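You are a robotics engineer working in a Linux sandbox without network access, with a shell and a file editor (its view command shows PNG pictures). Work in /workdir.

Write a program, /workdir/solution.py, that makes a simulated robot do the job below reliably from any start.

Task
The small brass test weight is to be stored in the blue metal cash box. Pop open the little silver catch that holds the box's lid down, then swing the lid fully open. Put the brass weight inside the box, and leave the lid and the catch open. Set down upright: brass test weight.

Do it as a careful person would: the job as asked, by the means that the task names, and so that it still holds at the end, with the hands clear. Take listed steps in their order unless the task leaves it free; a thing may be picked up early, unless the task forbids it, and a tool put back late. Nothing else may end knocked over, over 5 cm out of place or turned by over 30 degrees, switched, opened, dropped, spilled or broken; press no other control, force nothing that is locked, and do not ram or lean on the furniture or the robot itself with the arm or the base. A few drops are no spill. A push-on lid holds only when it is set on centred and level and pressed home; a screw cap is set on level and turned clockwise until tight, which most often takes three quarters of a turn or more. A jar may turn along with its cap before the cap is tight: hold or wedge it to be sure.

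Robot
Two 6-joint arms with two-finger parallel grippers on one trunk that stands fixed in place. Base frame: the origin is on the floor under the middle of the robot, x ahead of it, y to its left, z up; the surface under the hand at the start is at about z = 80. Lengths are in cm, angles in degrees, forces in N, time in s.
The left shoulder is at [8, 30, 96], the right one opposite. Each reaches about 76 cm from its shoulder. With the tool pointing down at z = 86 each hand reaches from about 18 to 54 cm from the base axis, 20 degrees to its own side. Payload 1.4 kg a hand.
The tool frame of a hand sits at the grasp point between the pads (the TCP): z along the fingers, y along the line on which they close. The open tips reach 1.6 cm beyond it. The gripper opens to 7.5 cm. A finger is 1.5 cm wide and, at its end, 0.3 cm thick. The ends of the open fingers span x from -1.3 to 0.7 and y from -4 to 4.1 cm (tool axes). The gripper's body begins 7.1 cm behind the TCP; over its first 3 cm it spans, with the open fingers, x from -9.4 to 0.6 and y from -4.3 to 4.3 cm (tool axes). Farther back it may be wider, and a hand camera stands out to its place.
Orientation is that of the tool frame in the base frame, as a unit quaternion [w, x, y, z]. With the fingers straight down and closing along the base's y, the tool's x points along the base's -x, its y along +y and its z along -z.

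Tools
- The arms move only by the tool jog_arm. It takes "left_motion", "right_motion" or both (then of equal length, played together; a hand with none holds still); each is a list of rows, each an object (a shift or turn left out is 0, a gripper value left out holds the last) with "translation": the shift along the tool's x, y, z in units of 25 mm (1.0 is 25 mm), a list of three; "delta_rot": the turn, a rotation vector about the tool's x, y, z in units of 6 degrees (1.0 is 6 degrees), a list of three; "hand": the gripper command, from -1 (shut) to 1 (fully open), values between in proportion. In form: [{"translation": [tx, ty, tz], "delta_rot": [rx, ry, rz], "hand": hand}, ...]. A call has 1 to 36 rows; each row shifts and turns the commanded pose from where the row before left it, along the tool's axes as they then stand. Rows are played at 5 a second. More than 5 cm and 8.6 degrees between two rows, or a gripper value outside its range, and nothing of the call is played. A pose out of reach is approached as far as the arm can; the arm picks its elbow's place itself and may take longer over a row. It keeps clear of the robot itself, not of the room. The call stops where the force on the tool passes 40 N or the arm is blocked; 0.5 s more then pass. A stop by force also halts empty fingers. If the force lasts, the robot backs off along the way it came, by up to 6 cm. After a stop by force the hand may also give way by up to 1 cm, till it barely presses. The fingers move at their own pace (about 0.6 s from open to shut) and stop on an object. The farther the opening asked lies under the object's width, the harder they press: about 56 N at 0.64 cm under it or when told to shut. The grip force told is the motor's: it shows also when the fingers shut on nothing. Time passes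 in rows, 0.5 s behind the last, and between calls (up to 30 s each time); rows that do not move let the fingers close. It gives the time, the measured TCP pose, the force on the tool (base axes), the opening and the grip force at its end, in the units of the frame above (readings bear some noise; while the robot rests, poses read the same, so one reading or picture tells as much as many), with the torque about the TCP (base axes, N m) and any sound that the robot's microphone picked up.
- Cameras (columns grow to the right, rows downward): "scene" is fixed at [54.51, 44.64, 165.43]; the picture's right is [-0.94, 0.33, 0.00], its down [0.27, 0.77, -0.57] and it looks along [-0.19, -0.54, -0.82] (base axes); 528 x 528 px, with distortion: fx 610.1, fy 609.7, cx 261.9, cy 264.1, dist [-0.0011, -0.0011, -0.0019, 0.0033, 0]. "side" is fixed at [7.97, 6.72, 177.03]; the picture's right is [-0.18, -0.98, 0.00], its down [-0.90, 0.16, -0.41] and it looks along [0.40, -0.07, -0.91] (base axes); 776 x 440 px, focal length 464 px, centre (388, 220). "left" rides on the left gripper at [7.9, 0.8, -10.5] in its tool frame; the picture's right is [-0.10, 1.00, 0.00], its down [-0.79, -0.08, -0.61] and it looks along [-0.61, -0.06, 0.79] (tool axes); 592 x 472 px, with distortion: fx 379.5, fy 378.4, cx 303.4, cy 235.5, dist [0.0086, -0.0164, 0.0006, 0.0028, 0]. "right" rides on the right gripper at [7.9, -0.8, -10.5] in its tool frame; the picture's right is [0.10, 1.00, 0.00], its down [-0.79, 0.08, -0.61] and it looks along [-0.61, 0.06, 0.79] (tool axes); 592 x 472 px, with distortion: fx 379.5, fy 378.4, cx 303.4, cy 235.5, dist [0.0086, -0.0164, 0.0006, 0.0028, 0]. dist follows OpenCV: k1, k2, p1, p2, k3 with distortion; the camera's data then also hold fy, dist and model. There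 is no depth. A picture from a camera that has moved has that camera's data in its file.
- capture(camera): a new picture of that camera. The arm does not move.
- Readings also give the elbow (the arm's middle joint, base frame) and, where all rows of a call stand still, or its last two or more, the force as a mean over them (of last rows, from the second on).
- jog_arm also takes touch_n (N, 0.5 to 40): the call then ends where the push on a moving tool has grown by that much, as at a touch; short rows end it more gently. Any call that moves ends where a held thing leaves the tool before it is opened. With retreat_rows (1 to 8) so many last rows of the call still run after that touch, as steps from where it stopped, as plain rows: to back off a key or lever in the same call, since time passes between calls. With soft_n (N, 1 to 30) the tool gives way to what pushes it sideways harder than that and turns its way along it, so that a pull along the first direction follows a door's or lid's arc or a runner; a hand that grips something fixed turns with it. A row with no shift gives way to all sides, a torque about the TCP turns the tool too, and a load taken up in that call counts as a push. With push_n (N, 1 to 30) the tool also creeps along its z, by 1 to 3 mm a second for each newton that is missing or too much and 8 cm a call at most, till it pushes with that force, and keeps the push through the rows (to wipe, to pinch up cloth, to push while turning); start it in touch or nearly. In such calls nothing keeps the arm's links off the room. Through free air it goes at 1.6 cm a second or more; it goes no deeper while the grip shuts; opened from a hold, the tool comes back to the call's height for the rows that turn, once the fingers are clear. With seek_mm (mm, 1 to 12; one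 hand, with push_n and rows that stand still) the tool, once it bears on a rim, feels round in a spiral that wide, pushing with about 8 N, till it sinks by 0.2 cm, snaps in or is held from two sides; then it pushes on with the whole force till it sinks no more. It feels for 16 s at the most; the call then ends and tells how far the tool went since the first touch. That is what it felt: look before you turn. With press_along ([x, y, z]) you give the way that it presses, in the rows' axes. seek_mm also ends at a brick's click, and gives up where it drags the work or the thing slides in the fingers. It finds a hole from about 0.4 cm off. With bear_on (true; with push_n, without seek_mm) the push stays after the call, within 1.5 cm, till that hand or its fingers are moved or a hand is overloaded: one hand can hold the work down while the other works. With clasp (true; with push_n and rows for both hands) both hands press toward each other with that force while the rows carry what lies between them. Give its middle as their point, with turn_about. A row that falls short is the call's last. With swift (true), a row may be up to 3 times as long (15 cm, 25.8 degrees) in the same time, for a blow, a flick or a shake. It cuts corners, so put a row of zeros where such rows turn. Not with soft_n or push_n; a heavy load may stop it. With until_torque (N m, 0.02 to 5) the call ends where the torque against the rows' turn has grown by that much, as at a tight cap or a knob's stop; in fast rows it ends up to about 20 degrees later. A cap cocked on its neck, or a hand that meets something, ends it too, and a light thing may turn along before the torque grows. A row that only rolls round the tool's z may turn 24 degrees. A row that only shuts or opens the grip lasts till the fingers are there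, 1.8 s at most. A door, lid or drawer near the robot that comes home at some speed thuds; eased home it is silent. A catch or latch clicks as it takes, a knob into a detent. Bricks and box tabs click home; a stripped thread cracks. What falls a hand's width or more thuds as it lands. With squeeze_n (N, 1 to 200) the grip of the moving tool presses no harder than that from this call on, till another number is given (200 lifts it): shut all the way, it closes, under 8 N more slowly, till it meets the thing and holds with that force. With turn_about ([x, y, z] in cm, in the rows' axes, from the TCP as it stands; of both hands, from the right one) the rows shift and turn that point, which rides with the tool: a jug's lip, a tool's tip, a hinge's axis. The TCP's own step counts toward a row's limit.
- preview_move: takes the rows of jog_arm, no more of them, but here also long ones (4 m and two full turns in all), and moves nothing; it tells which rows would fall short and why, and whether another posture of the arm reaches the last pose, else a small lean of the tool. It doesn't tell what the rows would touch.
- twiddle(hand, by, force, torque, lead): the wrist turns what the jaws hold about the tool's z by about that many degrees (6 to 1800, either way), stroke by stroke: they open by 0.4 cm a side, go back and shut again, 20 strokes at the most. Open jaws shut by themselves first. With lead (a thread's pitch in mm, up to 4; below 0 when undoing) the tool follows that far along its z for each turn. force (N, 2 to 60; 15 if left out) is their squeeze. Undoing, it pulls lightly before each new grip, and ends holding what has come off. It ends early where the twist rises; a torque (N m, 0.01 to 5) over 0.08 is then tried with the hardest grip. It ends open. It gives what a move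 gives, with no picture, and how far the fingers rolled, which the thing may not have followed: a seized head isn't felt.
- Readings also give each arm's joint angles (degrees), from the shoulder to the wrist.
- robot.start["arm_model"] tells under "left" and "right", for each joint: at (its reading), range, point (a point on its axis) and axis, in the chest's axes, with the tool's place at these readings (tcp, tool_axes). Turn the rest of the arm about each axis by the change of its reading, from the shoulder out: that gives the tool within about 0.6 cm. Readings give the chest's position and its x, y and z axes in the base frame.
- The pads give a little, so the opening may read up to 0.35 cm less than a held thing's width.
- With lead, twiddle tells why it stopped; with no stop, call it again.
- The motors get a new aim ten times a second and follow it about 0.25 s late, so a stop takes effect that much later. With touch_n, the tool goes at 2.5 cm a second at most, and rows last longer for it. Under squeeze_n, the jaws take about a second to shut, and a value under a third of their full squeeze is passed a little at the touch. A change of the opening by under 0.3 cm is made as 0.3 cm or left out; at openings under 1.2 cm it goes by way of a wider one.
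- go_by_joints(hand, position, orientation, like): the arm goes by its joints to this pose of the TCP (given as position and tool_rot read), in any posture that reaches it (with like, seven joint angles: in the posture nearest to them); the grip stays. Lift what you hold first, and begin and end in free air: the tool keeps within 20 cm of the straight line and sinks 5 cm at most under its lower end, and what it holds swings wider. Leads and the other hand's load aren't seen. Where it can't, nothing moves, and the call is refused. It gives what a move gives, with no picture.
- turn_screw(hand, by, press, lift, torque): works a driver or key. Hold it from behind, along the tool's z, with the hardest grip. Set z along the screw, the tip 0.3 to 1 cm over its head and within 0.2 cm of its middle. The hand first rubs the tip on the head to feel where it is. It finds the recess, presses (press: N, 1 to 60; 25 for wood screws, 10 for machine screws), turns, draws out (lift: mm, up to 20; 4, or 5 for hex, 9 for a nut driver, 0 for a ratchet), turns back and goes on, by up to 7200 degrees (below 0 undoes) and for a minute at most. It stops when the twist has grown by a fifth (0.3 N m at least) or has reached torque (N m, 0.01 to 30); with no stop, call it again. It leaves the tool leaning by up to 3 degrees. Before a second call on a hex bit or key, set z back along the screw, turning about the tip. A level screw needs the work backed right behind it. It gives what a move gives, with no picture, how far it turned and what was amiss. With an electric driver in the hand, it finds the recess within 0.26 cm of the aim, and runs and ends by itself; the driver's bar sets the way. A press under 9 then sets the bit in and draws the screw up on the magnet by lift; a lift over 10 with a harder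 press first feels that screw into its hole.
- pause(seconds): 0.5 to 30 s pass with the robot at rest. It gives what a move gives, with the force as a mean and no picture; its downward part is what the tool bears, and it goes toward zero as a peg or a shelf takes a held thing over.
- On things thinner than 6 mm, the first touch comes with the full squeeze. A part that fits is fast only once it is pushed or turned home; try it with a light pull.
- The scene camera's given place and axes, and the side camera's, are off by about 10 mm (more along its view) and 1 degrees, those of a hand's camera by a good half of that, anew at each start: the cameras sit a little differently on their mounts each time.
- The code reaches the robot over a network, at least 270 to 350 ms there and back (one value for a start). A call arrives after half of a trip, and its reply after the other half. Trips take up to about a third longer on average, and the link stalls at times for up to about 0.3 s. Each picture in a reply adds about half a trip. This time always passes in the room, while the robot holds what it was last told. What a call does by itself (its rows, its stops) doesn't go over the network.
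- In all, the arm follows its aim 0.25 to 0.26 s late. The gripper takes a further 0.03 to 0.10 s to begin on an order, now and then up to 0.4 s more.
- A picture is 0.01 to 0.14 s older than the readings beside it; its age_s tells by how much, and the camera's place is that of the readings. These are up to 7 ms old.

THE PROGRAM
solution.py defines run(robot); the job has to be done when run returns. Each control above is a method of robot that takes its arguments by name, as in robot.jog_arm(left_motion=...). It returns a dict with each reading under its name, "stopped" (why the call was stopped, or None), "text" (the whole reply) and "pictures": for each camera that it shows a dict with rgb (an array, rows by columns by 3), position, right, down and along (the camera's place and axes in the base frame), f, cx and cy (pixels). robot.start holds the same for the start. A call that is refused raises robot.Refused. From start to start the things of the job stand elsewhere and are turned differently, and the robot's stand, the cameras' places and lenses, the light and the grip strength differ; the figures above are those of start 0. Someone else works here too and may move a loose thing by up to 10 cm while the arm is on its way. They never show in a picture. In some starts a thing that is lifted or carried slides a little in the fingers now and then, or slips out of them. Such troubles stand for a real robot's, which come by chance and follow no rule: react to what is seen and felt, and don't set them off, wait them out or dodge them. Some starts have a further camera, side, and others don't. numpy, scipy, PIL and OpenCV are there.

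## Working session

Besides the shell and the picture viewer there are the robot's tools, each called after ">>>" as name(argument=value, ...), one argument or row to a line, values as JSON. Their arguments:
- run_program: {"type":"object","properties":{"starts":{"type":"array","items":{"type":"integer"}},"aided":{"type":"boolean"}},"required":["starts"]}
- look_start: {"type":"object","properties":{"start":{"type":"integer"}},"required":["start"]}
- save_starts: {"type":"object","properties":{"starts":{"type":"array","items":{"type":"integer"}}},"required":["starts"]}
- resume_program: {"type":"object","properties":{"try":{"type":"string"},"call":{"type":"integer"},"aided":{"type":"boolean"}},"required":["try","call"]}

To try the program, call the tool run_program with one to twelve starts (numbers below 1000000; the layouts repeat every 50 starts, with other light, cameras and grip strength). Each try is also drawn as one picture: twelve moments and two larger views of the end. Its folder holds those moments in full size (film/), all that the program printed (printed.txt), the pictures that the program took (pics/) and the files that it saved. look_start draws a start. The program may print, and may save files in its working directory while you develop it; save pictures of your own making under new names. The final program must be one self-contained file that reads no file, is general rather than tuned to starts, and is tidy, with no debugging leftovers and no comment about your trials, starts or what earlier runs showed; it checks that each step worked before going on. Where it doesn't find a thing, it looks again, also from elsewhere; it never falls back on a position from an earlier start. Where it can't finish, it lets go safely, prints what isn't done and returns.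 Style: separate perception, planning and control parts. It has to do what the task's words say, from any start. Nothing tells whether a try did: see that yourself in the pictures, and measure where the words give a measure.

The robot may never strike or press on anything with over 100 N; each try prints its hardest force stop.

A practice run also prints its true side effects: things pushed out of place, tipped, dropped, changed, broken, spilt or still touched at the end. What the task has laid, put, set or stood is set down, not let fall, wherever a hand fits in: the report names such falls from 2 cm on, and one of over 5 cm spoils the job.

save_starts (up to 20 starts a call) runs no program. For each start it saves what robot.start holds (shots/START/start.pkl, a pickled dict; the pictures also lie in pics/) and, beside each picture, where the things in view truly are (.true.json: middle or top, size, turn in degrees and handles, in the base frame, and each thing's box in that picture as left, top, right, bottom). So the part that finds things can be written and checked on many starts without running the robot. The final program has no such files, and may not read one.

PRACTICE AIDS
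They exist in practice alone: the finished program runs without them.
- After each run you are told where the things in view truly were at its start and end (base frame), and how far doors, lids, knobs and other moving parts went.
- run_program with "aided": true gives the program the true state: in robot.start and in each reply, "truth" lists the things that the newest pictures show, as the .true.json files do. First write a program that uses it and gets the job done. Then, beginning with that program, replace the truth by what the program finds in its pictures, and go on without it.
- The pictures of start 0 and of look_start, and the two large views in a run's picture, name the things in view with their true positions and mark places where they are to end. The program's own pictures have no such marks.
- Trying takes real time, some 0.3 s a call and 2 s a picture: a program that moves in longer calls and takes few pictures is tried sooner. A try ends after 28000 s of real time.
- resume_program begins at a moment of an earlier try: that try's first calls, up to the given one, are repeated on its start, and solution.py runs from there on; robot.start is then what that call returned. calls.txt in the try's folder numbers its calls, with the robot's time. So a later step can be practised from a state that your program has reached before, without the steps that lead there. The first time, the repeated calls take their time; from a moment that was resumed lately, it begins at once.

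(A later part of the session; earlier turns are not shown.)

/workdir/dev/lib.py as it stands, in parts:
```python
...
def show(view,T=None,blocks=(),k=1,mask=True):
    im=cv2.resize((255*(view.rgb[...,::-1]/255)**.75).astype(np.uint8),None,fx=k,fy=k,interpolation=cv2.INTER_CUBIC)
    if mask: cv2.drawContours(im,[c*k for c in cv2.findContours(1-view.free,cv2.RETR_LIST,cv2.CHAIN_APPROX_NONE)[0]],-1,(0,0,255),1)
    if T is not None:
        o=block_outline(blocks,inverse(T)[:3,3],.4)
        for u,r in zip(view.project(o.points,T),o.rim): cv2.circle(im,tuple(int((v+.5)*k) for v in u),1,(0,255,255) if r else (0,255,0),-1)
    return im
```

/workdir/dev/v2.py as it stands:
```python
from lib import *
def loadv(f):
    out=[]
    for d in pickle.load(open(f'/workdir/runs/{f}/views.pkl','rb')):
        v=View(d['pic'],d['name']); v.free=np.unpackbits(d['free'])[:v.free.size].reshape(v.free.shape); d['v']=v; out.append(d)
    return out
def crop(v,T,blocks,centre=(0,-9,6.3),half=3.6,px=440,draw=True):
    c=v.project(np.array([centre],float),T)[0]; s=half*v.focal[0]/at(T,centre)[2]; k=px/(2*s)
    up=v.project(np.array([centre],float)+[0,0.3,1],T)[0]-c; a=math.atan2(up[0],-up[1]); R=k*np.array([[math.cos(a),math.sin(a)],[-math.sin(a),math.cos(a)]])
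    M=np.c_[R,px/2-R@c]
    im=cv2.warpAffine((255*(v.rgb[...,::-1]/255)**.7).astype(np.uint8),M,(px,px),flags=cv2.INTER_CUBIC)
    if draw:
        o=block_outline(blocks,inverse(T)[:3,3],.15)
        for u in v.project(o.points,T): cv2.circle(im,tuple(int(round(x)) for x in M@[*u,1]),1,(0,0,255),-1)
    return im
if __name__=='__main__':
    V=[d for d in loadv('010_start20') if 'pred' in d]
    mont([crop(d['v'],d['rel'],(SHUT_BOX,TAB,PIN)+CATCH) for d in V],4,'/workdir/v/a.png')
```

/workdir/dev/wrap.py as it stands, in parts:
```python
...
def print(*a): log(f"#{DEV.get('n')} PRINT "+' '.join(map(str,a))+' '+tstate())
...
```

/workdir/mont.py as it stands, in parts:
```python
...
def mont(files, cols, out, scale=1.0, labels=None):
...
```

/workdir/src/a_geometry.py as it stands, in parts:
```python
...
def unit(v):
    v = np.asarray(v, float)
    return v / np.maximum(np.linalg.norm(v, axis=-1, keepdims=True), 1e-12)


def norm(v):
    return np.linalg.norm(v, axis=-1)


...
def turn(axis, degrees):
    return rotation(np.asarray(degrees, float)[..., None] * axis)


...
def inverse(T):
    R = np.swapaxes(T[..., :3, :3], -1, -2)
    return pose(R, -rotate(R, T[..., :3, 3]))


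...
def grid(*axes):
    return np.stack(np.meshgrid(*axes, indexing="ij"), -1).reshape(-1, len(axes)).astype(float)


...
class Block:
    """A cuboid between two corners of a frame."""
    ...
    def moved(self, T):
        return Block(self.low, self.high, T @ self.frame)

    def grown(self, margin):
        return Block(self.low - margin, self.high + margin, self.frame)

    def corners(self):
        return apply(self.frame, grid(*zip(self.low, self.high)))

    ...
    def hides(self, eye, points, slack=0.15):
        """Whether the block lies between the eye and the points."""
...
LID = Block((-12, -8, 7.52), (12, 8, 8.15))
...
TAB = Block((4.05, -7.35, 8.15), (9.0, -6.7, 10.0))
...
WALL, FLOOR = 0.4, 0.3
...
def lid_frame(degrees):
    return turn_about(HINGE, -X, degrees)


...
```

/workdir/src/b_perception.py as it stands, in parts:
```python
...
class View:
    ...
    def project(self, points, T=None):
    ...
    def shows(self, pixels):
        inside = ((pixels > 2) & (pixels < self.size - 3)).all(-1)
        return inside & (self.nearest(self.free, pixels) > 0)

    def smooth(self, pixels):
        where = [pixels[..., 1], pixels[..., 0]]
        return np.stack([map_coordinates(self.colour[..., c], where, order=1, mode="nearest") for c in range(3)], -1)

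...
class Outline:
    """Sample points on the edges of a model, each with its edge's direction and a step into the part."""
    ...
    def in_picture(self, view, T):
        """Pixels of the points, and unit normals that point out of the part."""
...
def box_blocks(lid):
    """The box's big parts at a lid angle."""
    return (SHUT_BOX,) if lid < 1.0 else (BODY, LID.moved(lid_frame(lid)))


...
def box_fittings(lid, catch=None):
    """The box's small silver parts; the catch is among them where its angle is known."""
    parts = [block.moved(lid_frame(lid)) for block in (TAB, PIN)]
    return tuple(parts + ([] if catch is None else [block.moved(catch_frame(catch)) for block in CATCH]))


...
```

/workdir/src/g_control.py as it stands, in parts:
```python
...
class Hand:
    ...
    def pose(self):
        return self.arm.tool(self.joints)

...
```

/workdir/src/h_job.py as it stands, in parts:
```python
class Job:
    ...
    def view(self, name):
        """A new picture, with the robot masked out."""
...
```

```bash
cd /workdir/runs; for s in 9 0 16; do echo "== $s"; grep -v " play " 013_start$s/log.txt | grep -v "see_box . ok" | sed 's/ tip\[.*//' | cut -c1-170; done; tail -n1 013_start*/log.txt | grep END | cut -c1-60
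```

```text
== 9
#10 find_box True [ 54.74 -12.93  99.28] lid0.0 edge35.2 home[0.0,0] T[c0.0 l-0.0 b54.5,-12.7,99.0 w39.3,24.2,83.0/0]
#12  weight scene 0.96 [39.32 24.17 82.92] up1
#12  weight side 0.86 [39.25 24.14 82.86] up1
#12 place_for_catch ([-0.7, 3.9], -45) right
#32 swing right w5.0 legs1 -0.1 T[c0.0 l-0.0 b50.9,-15.2,62.0 w39.3,24.2,83.0/0]
#34 drag_box home[4.5,37] T[c0.0 l-0.0 b50.9,-15.2,62.0 w39.3,24.2,83.0/0]
#37 read_catch exp 0 seen 0 (5.1) asp0.9 -> 0 T[c0.0 l-0.0 b50.9,-15.2,62.0 w39.3,24.2,83.0/0]
#61 read_catch exp 48 seen 48 (2.6) asp1.0 -> 48 T[c49.3 l-0.0 b50.9,-15.2,62.0 w39.3,24.2,83.0/0]
#61 push_catch right -1.7 40-40
#87 read_catch exp 80 seen 78 (13.3) asp1.6 -> 78 T[c80.0 l-0.0 b50.9,-15.2,62.0 w39.3,24.2,83.0/0]
#87 push_catch right -1.0 80-80
#87 place_for_lid ([2.2, -1.0], 57) left
#105 swing right w5.0 legs1 -0.2 T[c80.0 l-0.0 b51.6,-13.6,109.0 w39.3,24.2,83.0/0]
#107 drag_box home[3.2,-12] T[c80.0 l-0.0 b51.6,-13.6,109.0 w39.3,24.2,83.0/0]
#131 swing left w0.8 legs1 -0.1 T[c80.0 l105.0 b51.5,-13.5,110.0 w39.3,24.2,83.0/0]
#133 open_lid 105.0 home[2.8,-13] T[c80.0 l105.0 b51.5,-13.5,110.0 w39.3,24.2,83.0/0]
#136  weight left 0.94 [41.4  17.46 82.6 ] up1
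#136 PRINT A step failed: the weight has moved. T[c80.0 l105.0 b51.5,-13.5,110.0 w41.3,17.8,83.0/0]
#140 find_box True [ 52.26 -13.59 109.99] lid105.0 edge35.2 home[2.8,-13] T[c80.0 l105.0 b51.5,-13.5,110.0 w41.3,17.8,83.0/0]
#143 find_box True [ 52.25 -13.58 110.07] lid105.0 edge35.2 home[2.8,-13] T[c80.0 l105.0 b51.5,-13.5,110.0 w41.3,17.8,83.0/0]
#145  weight scene 0.94 [41.81 18.03 82.99] up1
#145  weight side 0.83 [41.86 17.94 82.81] up1
#145 open_lid 105.0 home[2.8,-13] T[c80.0 l105.0 b51.5,-13.5,110.0 w41.3,17.8,83.0/0]
#148  weight right 0.96 [42.07 19.01 82.82] up1
#150  weight right 0.88 [42.37 17.96 83.46] up1
#160 pick_up r p-30 -1.1 [41.81 18.03] w3.84 strain[-0.07 -1.8  -1.26 -2.28  0.23  0.01] T[c80.0 l105.0 b51.5,-13.5,110.0 w39.6,15.1,90.0/1]
#161  load 0.90 shift[-0.29  0.02  0.09] turn[ 0.   -3.96  0.  ] T[c80.0 l105.0 b51.5,-13.5,110.0 w39.6,15.1,90.0/1]
#165  load 0.93 shift[-0.4   0.02  0.32] turn[ 0.    1.05 -0.  ] T[c80.0 l105.0 b51.5,-13.5,110.0 w54.4,-21.4,93.7/18]
#182  weight right 0.86 [ 55.26 -21.4   83.27] up1
#182 put_down r p-30 -1.1 [ 54.99 -21.1 ] T[c80.0 l105.0 b51.5,-13.5,110.0 w54.4,-21.2,83.3/0]
#183 PRINT The weight stands in the open box. T[c80.0 l105.0 b51.5,-13.5,110.0 w54.4,-21.2,83.3/0]
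END calls 183 t406.2 cpu120 real581 T[c80.0 l105.0 b51.5,-13.5,110.0 w54.4,-21.2,83.3/0]
== 0
#10 find_box True [ 43.99  -3.4  -89.63] lid0.0 edge34.0 home[0.0,0] T[c0.0 l-0.0 b44.6,-3.2,-89.0 w58.6,17.6,83.0/0]
#12  weight scene 0.86 [58.49 17.13 82.95] up1
#12  weight side 0.89 [58.69 17.36 82.79] up1
#12 place_for_catch stay left
#15 read_catch exp 0 seen 0 (11.3) asp2.0 -> 0 T[c0.0 l-0.0 b44.6,-3.2,-89.0 w58.6,17.6,83.0/0]
#17 see_box l BAD s0.44 c0.34 d0.65 sur0.5 box[ 44.19  -3.43 -89.83] lid0.0
#38 read_catch exp 11 seen 10 (11.7) asp2.0 -> 10 T[c8.9 l-0.0 b44.6,-3.2,-89.0 w58.6,17.6,83.0/0]
#38 push_catch left -2.2 37-40
#61 read_catch exp 11 seen 16 (12.0) asp2.0 -> 16 T[c14.7 l-0.0 b44.6,-3.2,-89.0 w58.6,17.6,83.0/0]
#61 push_catch left -1.2 40-40
#86 read_catch exp 51 seen 50 (12.7) asp2.0 -> 50 T[c50.4 l-0.0 b44.6,-3.8,-87.0 w58.6,17.6,83.0/0]
#86 push_catch left -1.1 40-40
#113 read_catch exp 80 seen 80 (9.6) asp2.0 -> 80 T[c80.0 l-0.0 b44.6,-3.8,-87.0 w58.6,17.6,83.0/0]
#113 push_catch left -0.9 80-80
#113 place_for_lid stay left
#147 swing left w0.0 legs3 -0.8 T[c80.0 l95.9 b47.3,-3.5,-87.0 w58.6,17.6,83.0/0]
#174 swing right w0.0 legs1 -0.1 T[c80.0 l105.0 b47.3,-3.5,-87.0 w58.6,17.6,83.0/0]
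#176 open_lid 105.0 home[2.7,-1] T[c80.0 l105.0 b47.3,-3.5,-87.0 w58.6,17.6,83.0/0]
#180  weight left 0.93 [54.58 14.76 82.35] up1
#180 PRINT A step failed: the weight has moved. T[c80.0 l105.0 b47.3,-3.5,-87.0 w54.5,14.6,83.0/0]
#184 find_box True [ 47.3   -3.67 -87.67] lid105.0 edge34.0 home[2.7,-1] T[c80.0 l105.0 b47.3,-3.5,-87.0 w54.5,14.6,83.0/0]
#187 find_box True [ 47.33  -3.82 -87.6 ] lid105.0 edge34.0 home[2.7,-1] T[c80.0 l105.0 b47.3,-3.5,-87.0 w54.5,14.6,83.0/0]
#189  weight scene 0.90 [54.73 13.83 82.71] up1
#189  weight side 0.89 [55.06 14.22 82.81] up1
#189 open_lid 105.0 home[2.7,-1] T[c80.0 l105.0 b47.3,-3.5,-87.0 w54.5,14.6,83.0/0]
#192  weight left 0.89 [54.41 13.9  82.45] up1
#194  weight left 0.91 [54.46 13.97 82.57] up1
#202 pick_up l p-36 -1.3 [54.73 13.83] w3.82 strain[ 0.11 -1.8  -0.95 -1.57 -1.43  0.08] T[c80.0 l105.0 b47.3,-3.5,-87.0 w52.8,18.2,90.1/1]
#203  load 0.93 shift[ 0.03 -0.02 -0.55] turn[-0.   3.5  0. ] T[c80.0 l105.0 b47.3,-3.5,-87.0 w52.8,18.2,90.1/1]
#208  load 0.92 shift[ 0.14 -0.05 -0.01] turn[-0.    1.05 -0.  ] T[c80.0 l105.0 b47.3,-3.5,-87.0 w46.1,-1.7,93.1/15]
#227  weight left 0.79 [47.22 -2.25 82.8 ] up1
#227 put_down l p-36 -0.9 [47.24 -1.83] T[c80.0 l105.0 b47.3,-3.5,-87.0 w47.0,-1.7,83.3/0]
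#228 PRINT The weight stands in the open box. T[c80.0 l105.0 b47.3,-3.5,-87.0 w47.0,-1.7,83.3/0]
END calls 228 t418.1 cpu93 real561 T[c80.0 l105.0 b47.3,-3.5,-87.0 w47.0,-1.7,83.3/0]
== 16
#10 find_box True [ 59.77 -11.27  54.49] lid0.0 edge41.8 home[0.0,0] T[c0.0 l-0.0 b58.5,-11.1,55.0 w46.2,19.0,83.0/0]
#12  weight scene 0.90 [47.24 19.69 82.64] up1
#12  weight side 0.86 [47.38 18.89 82.88] up1
#12 place_for_catch stay right
#15 read_catch exp 0 seen 0 (5.1) asp1.0 -> 0 T[c0.0 l-0.0 b58.5,-11.1,55.0 w46.2,19.0,83.0/0]
#17 see_box r BAD s0.19 c0.31 d0.68 sur0.3 box[ 59.1  -11.22  54.55] lid0.0
#41 read_catch exp 19 seen 44 (1.9) asp0.9 -> 44 T[c44.1 l-0.0 b58.5,-11.1,55.0 w46.2,19.0,83.0/0]
#41 push_catch right -5.8 29-40
#43 see_box r BAD s0.41 c0.28 d0.75 sur0.8 box[ 59.04 -11.35  54.36] lid0.0
#72 read_catch exp 77 seen 80 (13.2) asp2.0 -> 80 T[c80.0 l-0.0 b58.5,-11.1,55.0 w46.2,19.0,83.0/0]
#72 push_catch right -1.5 80-80
#72 place_for_lid ([-1.5, 1.2], -20) right
#95 swing right w0.8 legs1 -1.5 T[c80.0 l-0.0 b56.9,-10.8,34.0 w46.2,19.0,83.0/0]
#97 drag_box home[1.7,21] T[c80.0 l-0.0 b56.9,-10.8,34.0 w46.2,19.0,83.0/0]
#107 PRINT A step failed: the fingers have missed their hold on the box. T[c80.0 l-0.0 b56.9,-10.8,34.0 w46.2,19.0,83.0/0]
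#112 find_box True [ 57.53 -10.95  33.09] lid0.0 edge41.8 home[1.8,21] T[c80.0 l-0.0 b56.9,-10.8,34.0 w46.2,19.0,83.0/0]
#115 find_box True [ 57.54 -10.98  33.14] lid0.0 edge41.8 home[1.8,21] T[c80.0 l-0.0 b56.9,-10.8,34.0 w46.2,19.0,83.0/0]
#117  weight scene 0.90 [46.61 19.33 82.69] up1
#117  weight side 0.86 [46.7  18.91 82.78] up1
#117 place_for_lid stay right
#153 swing right w0.0 legs3 -1.3 T[c80.0 l97.8 b55.7,-8.6,35.0 w46.2,19.0,83.0/0]
#178 swing left w0.0 legs1 -0.1 T[c80.0 l105.0 b55.7,-8.5,35.0 w46.2,19.0,83.0/0]
#180 open_lid 105.0 home[2.3,21] T[c80.0 l105.0 b55.7,-8.5,35.0 w46.2,19.0,83.0/0]
#184  weight right 0.92 [48.24 20.36 82.53] up1
#186  weight right 0.92 [47.68 19.68 82.94] up1
#195 pick_up r p-42 -1.5 [46.61 19.33] w3.82 strain[ 0.09 -2.68 -0.33 -4.21  0.36  0.33] T[c80.0 l105.0 b55.7,-8.5,35.0 w43.0,15.9,90.0/0]
#196  load 0.92 shift[-0.24  0.   -0.44] turn[0.   0.96 0.  ] T[c80.0 l105.0 b55.7,-8.5,35.0 w43.0,15.9,90.0/0]
#200  load 0.88 shift[-0.34 -0.01 -0.06] turn[0.   0.44 0.  ] T[c80.0 l105.0 b55.7,-8.5,35.0 w63.0,-5.5,93.8/9]
#217  weight right 0.75 [70.84 -0.94 82.94] up1
#217 put_down r p-42 -2.2 [64.76 -5.15] T[c80.0 l105.0 b55.7,-8.5,35.0 w63.5,-3.6,83.3/0]
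#217 PRINT A step failed: there is no way to move the weight. T[c80.0 l105.0 b55.7,-8.5,35.0 w63.5,-3.6,83.3/0]
#221 find_box True [56.35 -8.23 34.69] lid105.0 edge41.8 home[2.3,21] T[c80.0 l105.0 b55.7,-8.5,35.0 w63.5,-3.6,83.3/0]
#224 find_box True [56.34 -8.2  34.66] lid105.0 edge41.8 home[2.3,21] T[c80.0 l105.0 b55.7,-8.5,35.0 w63.5,-3.6,83.3/0]
#226  weight scene 0.87 [64.45 -3.65 83.19] up1
#226  weight side 0.87 [64.38 -3.55 83.24] up1
#226 open_lid 105.0 home[2.3,21] T[c80.0 l105.0 b55.7,-8.5,35.0 w63.5,-3.6,83.3/0]
#226 PRINT The weight stands in the open box. T[c80.0 l105.0 b55.7,-8.5,35.0 w63.5,-3.6,83.3/0]
END calls 226 t435.6 cpu107 real589 T[c80.0 l105.0 b55.7,-8.5,35.0 w63.5,-3.6,83.3/0]
END calls 228 t418.1 cpu93 real561 T[c80.0 l105.0 b47.3,-3.5
END calls 131 t264.9 cpu54 real361 T[c79.1 l105.0 b53.8,-8.3
END calls 226 t435.6 cpu107 real589 T[c80.0 l105.0 b55.7,-8.
END calls 140 t280.1 cpu56 real364 T[c80.0 l105.0 b46.6,8.1,
END calls 315 t763.8 cpu259 real1028 T[c80.0 l105.0 b59.2,13
END calls 183 t406.2 cpu120 real581 T[c80.0 l105.0 b51.5,-13
```

```bash
cd /workdir/dev; cat > v6.py <<'E'
from v2 import *
f=sys.argv[1];ns=list(map(int,sys.argv[2:]));ims=[];L=[]
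for d in loadv(f):
    if d['n'] in ns:
        T=d.get('rel'); lid=d.get('lid',0)
        ims.append(cv2.resize(show(d['v'],T,box_blocks(lid)+box_fittings(lid) if T is not None else ()),(592,472)));L.append(d['n'])
mont(ims,3 if len(ims)>4 else 2,'/workdir/v/a.png',labels=L)
E
python3 v6.py 013_start4 108 111 114 130 132 148
```

```text
(no output)
```

View /workdir/v/a.png

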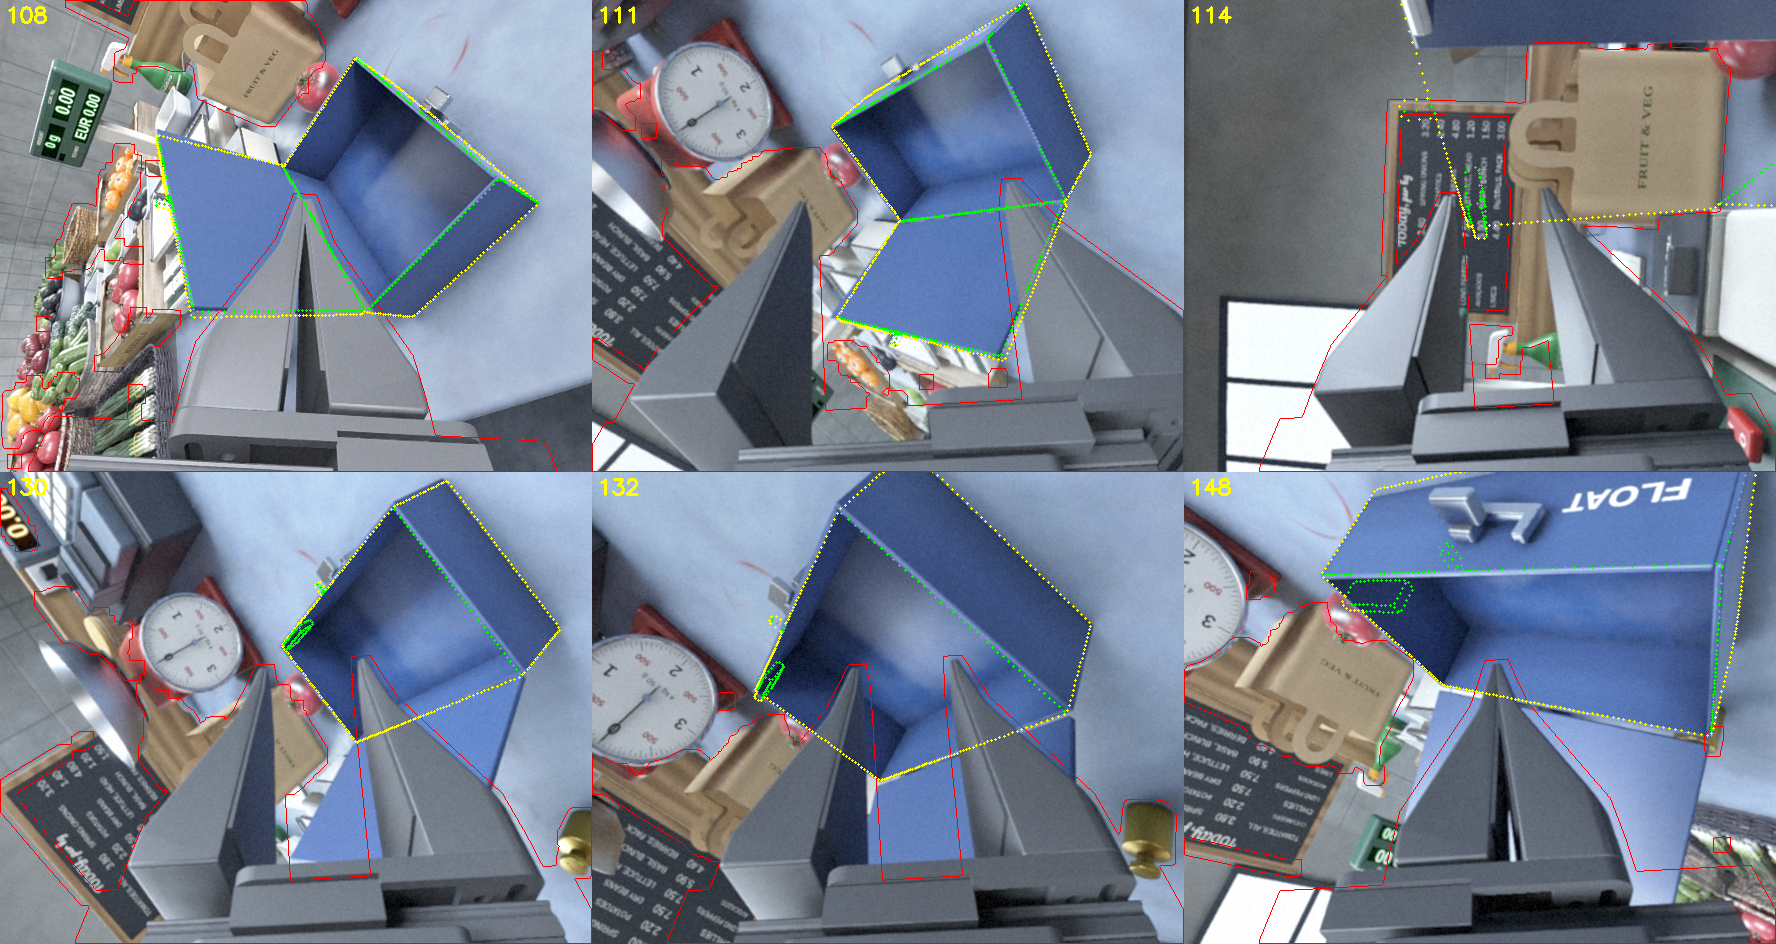

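```bash
cd /workdir/runs; grep -c " play " */log.txt; for f in 011_start3 011_start4 011_start14 011_start12; do echo == $f; grep " play " $f/log.txt | grep -v " l-\?0.0 " | cut -c1-130 | head -40; done
```

```text
011_start12/log.txt:117
011_start14/log.txt:6
011_start3/log.txt:27
011_start4/log.txt:133
012_start29/log.txt:161
013_start0/log.txt:0
013_start14/log.txt:0
013_start16/log.txt:0
013_start18/log.txt:0
013_start4/log.txt:0
013_start9/log.txt:0
== 011_start3
== 011_start4
#143 play r tip[ 0.16 -8.36  7.55] lag[-0.07 -0.33 -2.05] w0.0 T[c74.7 l1.5 b63.4,2.5,11 w54.6,33.2,83.0/0]
#144 play r tip[ 0.16 -8.31  8.59] lag[-0.04 -0.47 -2.56] w0.0 T[c74.7 l4.8 b63.4,2.5,11 w54.6,33.2,83.0/0]
#145 play r tip[ 0.2  -8.25  8.94] lag[ 0.02 -0.53 -2.39] w0.0 T[c74.7 l5.8 b63.4,2.5,11 w54.6,33.2,83.0/0]
#146 play r tip[ 0.57 -6.45  8.97] lag[ 0.26 -1.53 -2.36] w0.0 T[c74.7 l6.3 b63.5,3.9,12 w54.6,33.2,83.0/0]
#147 play r tip[ 0.58 -5.53 10.68] lag[ 0.59 -1.38 -2.2 ] w0.0 T[c74.7 l12.3 b63.3,4.6,12 w54.6,33.2,83.0/0]
#148 play r tip[ 0.52 -5.47 10.79] lag[ 0.83 -1.45 -1.95] w0.0 T[c74.7 l12.6 b63.3,4.6,12 w54.6,33.2,83.0/0]
#149 play r tip[ 0.71 -4.69 12.91] lag[ 0.26 -1.32 -2.48] w0.0 T[c74.8 l20.8 b63.4,4.8,12 w54.6,33.2,83.0/0]
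#150 play r tip[ 0.66 -1.66 16.68] lag[ 0.27 -0.87 -1.82] w0.0 T[c74.8 l38.9 b63.4,4.8,12 w54.6,33.2,83.0/0]
#151 play r tip[ 0.51  1.87 18.61] lag[ 0.18 -0.72 -2.02] w0.0 T[c74.8 l54.9 b63.4,4.8,12 w54.6,33.2,83.0/0]
#152 play r tip[ 0.53  5.94 21.04] lag[ 0.15 -0.56  0.32] w0.0 T[c74.8 l74.8 b63.4,4.8,12 w54.6,33.2,83.0/0]
#153 play r tip[ 0.45 10.24 21.45] lag[ 0.05 -0.3   0.58] w0.0 T[c74.8 l92.9 b63.4,4.8,12 w54.6,33.2,83.0/0]
#154 play r tip[ 0.33 10.31 21.03] lag[ 0.24 -0.34  0.82] w0.0 T[c74.8 l93.3 b63.4,4.8,12 w54.6,33.2,83.0/0]
#155 play r tip[ 0.33 10.31 21.04] lag[ 0.24 -0.34  0.83] w0.0 T[c74.8 l93.3 b63.4,4.8,12 w54.6,33.2,83.0/0]
#156 play r tip[-0.06  6.83 20.69] lag[ 0.28  0.14 -0.93] w0.0 T[c74.8 l93.3 b63.4,4.8,12 w54.6,33.2,83.0/0]
#157 play r tip[ -0.62 -14.34  19.71] lag[-0.05  0.28 -0.51] w0.0 T[c74.8 l93.3 b63.4,4.8,12 w54.6,33.2,83.0/0]
== 011_start14
== 011_start12
#135 play l tip[ 6.87 -6.19 12.8 ] lag[ 0.45 -0.08 -1.62] w5.03 T[c72.3 l13.8 b54.3,-6.4,83 w47.3,18.2,83.0/0]
#136 play l tip[ 6.63 -2.94 18.13] lag[ 0.16 -0.31 -0.97] w5.03 T[c72.3 l37.5 b54.3,-6.3,83 w47.3,18.2,83.0/0]
#137 play l tip[ 6.57  1.42 21.38] lag[ 0.05 -0.42 -0.58] w5.03 T[c72.3 l58.3 b54.3,-6.3,83 w47.3,18.2,83.0/0]
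#138 play l tip[ 6.44  6.55 22.84] lag[-0.11 -0.43 -0.29] w5.03 T[c72.4 l78.8 b54.3,-6.3,83 w47.3,18.2,83.0/0]
#139 play l tip[ 6.36 11.96 22.29] lag[-0.17 -0.18  0.53] w5.07 T[c72.4 l99.6 b54.2,-6.3,83 w47.3,18.2,83.0/0]
#140 play l tip[ 6.45 11.93 22.22] lag[-0.08 -0.21  0.45] w7.45 T[c72.4 l101.7 b54.2,-6.3,83 w47.3,18.2,83.0/0]
#141 play l tip[ 6.67 15.98 21.84] lag[-0.22 -0.2  -0.23] w7.45 T[c72.4 l105.0 b54.2,-6.3,83 w47.3,18.2,83.0/0]
#142 play l tip[ 8.89 -6.67 17.73] lag[-0.17  0.1   0.49] w7.45 T[c72.4 l105.0 b54.2,-6.3,83 w47.3,18.2,83.0/0]
```

```bash
cd /workdir/dev; cat > v7.py <<'E'
from v2 import *
def tb(T):
    y=np.array(T['float box lid']['pivot'][:2])-T['float box catch']['pivot'][:2]
    return pose(turn(Z,math.degrees(math.atan2(y[1],y[0]))-90),[*T['float box']['centre'][:2],80])
def unevenness(view,relative,lid):
    points=grid(np.arange(-10.5,10.6,.75),np.arange(-6.0,6.8,.75),(7.8,))
    pixels,eye=view.project(points,relative),inverse(relative)[:3,3]
    keep=view.shows(pixels)&~TAB.grown(.7).hides(eye,points)
    if lid>1: keep&=~LID.moved(lid_frame(lid)).grown(.3).hides(eye,points)
    if keep.sum()<30 or eye[2]<12: return np.nan,keep.mean()
    x,y=points[keep,:2].T/10;A=np.c_[x*x,x*y,y*y,x,y,np.ones(len(x))]
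    c=view.smooth(pixels[keep]).mean(-1)
    r=c-A@np.linalg.lstsq(A,c,rcond=None)[0]
    return np.quantile(np.abs(r),.7),keep.mean()
R={0:[],1:[]}
for f in sorted(glob.glob('../runs/01[123]*/views.pkl')):
    f=f.split('/')[2]
    for d in loadv(f):
        if 'float box lid' not in d['truth']: continue
        l=d['truth']['float box lid']['now']
        if d.get('kind','box')=='box' and d['good']: rel=d['rel']
        elif d.get('kind')=='weight' and d['name'] in('scene','side'): rel=inverse(d['camera'])@d['box']
        else: continue
        u,k=unevenness(d['v'],rel,l);R[int(l>5)].append((round(float(u),3),round(k,2),d['name'][:2],f[2]+'_'+f[9:],d['n']))
for k in R:
    L=sorted(x for x in R[k] if x[0]==x[0]);print(k,len(L),np.quantile([x[0] for x in L],[0,.1,.5,.9,1]).round(3).tolist());print(L[-10:] if k==0 else L[:14])
E
python3 v7.py; python3 v6.py 013_start16 101 103 217 41
```

```text
0 117 [0.003, 0.01, 0.033, 0.081, 0.157]
[(0.085, np.float64(0.87), 'ri', '2_29', 39), (0.09, np.float64(0.31), 'ri', '1_12', 42), (0.093, np.float64(0.22), 'ri', '3_9', 19), (0.097, np.float64(0.41), 'ri', '1_12', 68), (0.099, np.float64(0.21), 'ri', '2_29', 19), (0.105, np.float64(0.22), 'ri', '3_9', 92), (0.106, np.float64(0.26), 'ri', '1_12', 107), (0.111, np.float64(0.32), 'ri', '3_4', 44), (0.128, np.float64(0.32), 'ri', '1_12', 44), (0.157, np.float64(0.71), 'ri', '3_9', 107)]
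1 56 [0.064, 0.102, 0.139, 0.22, 0.322]
[(0.064, np.float64(0.98), 'sc', '2_29', 159), (0.082, np.float64(0.98), 'sc', '3_9', 145), (0.098, np.float64(0.93), 'sc', '3_4', 157), (0.102, np.float64(0.91), 'sc', '3_4', 305), (0.102, np.float64(0.93), 'sc', '3_4', 189), (0.102, np.float64(0.93), 'sc', '3_4', 285), (0.103, np.float64(0.93), 'sc', '3_4', 141), (0.103, np.float64(0.93), 'sc', '3_4', 173), (0.103, np.float64(0.93), 'sc', '3_4', 269), (0.103, np.float64(0.97), 'si', '3_0', 189), (0.104, np.float64(0.88), 'ri', '1_4', 158), (0.104, np.float64(0.93), 'sc', '3_4', 253), (0.106, np.float64(0.91), 'sc', '3_4', 205), (0.106, np.float64(0.91), 'sc', '3_4', 221)]
```

```bash
cd /workdir/runs; sed -n 100,108p 013_start16/calls.txt | cut -c1-400; ls 013_start16 013_start16/pics | head -30
```

```text
100 189.2 s capture
101 191.5 s jog_arm
102 191.8 s capture
103 193.5 s jog_arm
104 194.5 s jog_arm
105 195.6 s jog_arm
106 197.4 s jog_arm
107 200.0 s jog_arm
108 201.3 s jog_arm
013_start16:
calls.txt
film
film.png
log.txt
pics
printed.txt
solution.py
views.pkl

013_start16/pics:
000_left.json
000_left.png
000_right.json
000_right.png
000_scene.json
000_scene.png
000_side.json
000_side.png
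002_left.json
002_left.png
005_left.json
005_left.png
007_right.json
007_right.png
010_right.json
010_right.png
011_scene.json
011_scene.png
012_side.json
```

```bash
cd /workdir/dev; cat > v8.py <<'E'
from v2 import *
INSIDE=Block((WALL-12,WALL-8,FLOOR),(12-WALL,8-WALL,7.5))
def hollow(view,relative,lid):
    eye=inverse(relative)[:3,3]
    rows=[]
    C=INSIDE.corners()
    for a,b in itertools.combinations(C,2):
        if (np.abs(a-b)>1e-6).sum()==1 and min(a[2],b[2])<1:
            n=round(norm(b-a)/.5)
            rows+=[(a+s*(b-a),unit(b-a),INSIDE.middle-a) for s in (np.arange(n)+.5)/n]
    p,al,inw=np.moveaxis(np.array(rows),1,0)
    o=Outline(p,al,inw,np.ones(len(p),bool))
    cross=eye+(p-eye)*((eye[2]-7.8)/np.maximum(eye[2]-p[:,2],1e-3))[:,None]
    keep=(np.abs(cross[:,0])<10.8)&(np.abs(cross[:,1])<6.8)&~TAB.grown(.5).hides(eye,p)&(eye[2]>10)
    if lid>1: keep&=~LID.moved(lid_frame(lid)).grown(.3).hides(eye,p)
    px,nr=o.in_picture(view,relative)
    keep&=view.shows(px)
    if keep.sum()<8: return np.nan,0,int(keep.sum())
    px,nr=px[keep],nr[keep]
    f=lambda k:view.smooth(px+k*nr).mean(-1)
    step=np.abs((f(2.5)-f(-2.5))-((f(7.5)-f(2.5))+(f(-2.5)-f(-7.5)))/2)
    return np.median(step),np.clip(step/.1,0,1).mean(),int(keep.sum())
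R={0:[],1:[]}
for f in sorted(glob.glob('../runs/01[123]*/views.pkl')):
    f=f.split('/')[2]
    for d in loadv(f):
        if 'float box lid' not in d['truth']: continue
        l=d['truth']['float box lid']['now']
        if f=='013_start4' and d['n']>133: continue
        if d.get('kind','box')=='box' and d['good']: rel=d['rel']
        elif d.get('kind')=='weight' and d['name'] in('scene','side'): rel=inverse(d['camera'])@d['box']
        else: continue
        u,m,k=hollow(d['v'],rel,l);R[int(l>5)].append((round(float(m),2),round(float(u),3),k,d['name'][:2],f[2]+'_'+f[9:],d['n']))
for k in R:
    L=sorted(x for x in R[k] if x[1]==x[1]);print(k,len(L),len(R[k]),np.quantile([x[0] for x in L],[0,.1,.5,.9,1]).round(3).tolist());print(L[-8:] if k==0 else L[:8])
E
python3 v8.py; python3 v6.py 013_start16 100 102 217 41
```

```text
0 115 139 [0.04, 0.06, 0.11, 0.2, 0.62]
[(0.24, 0.019, 73, 'si', '3_0', 12), (0.25, 0.029, 10, 'ri', '3_9', 90), (0.26, 0.03, 9, 'ri', '3_9', 92), (0.27, 0.022, 92, 'ri', '3_9', 107), (0.28, 0.018, 77, 'si', '3_18', 12), (0.32, 0.034, 76, 'si', '3_4', 12), (0.61, 0.082, 45, 'le', '3_18', 42), (0.62, 0.116, 32, 'ri', '3_9', 87)]
1 33 35 [0.38, 0.632, 0.8, 0.97, 0.99]
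[(0.38, 0.027, 17, 'ri', '3_16', 199), (0.59, 0.052, 72, 'le', '3_4', 111), (0.59, 0.061, 45, 'le', '3_16', 161), (0.63, 0.067, 86, 'le', '3_18', 118), (0.64, 0.07, 70, 'ri', '1_4', 158), (0.68, 0.091, 57, 'le', '3_16', 163), (0.74, 0.094, 59, 'le', '3_16', 180), (0.75, 0.1, 110, 'ri', '3_14', 90)]
```

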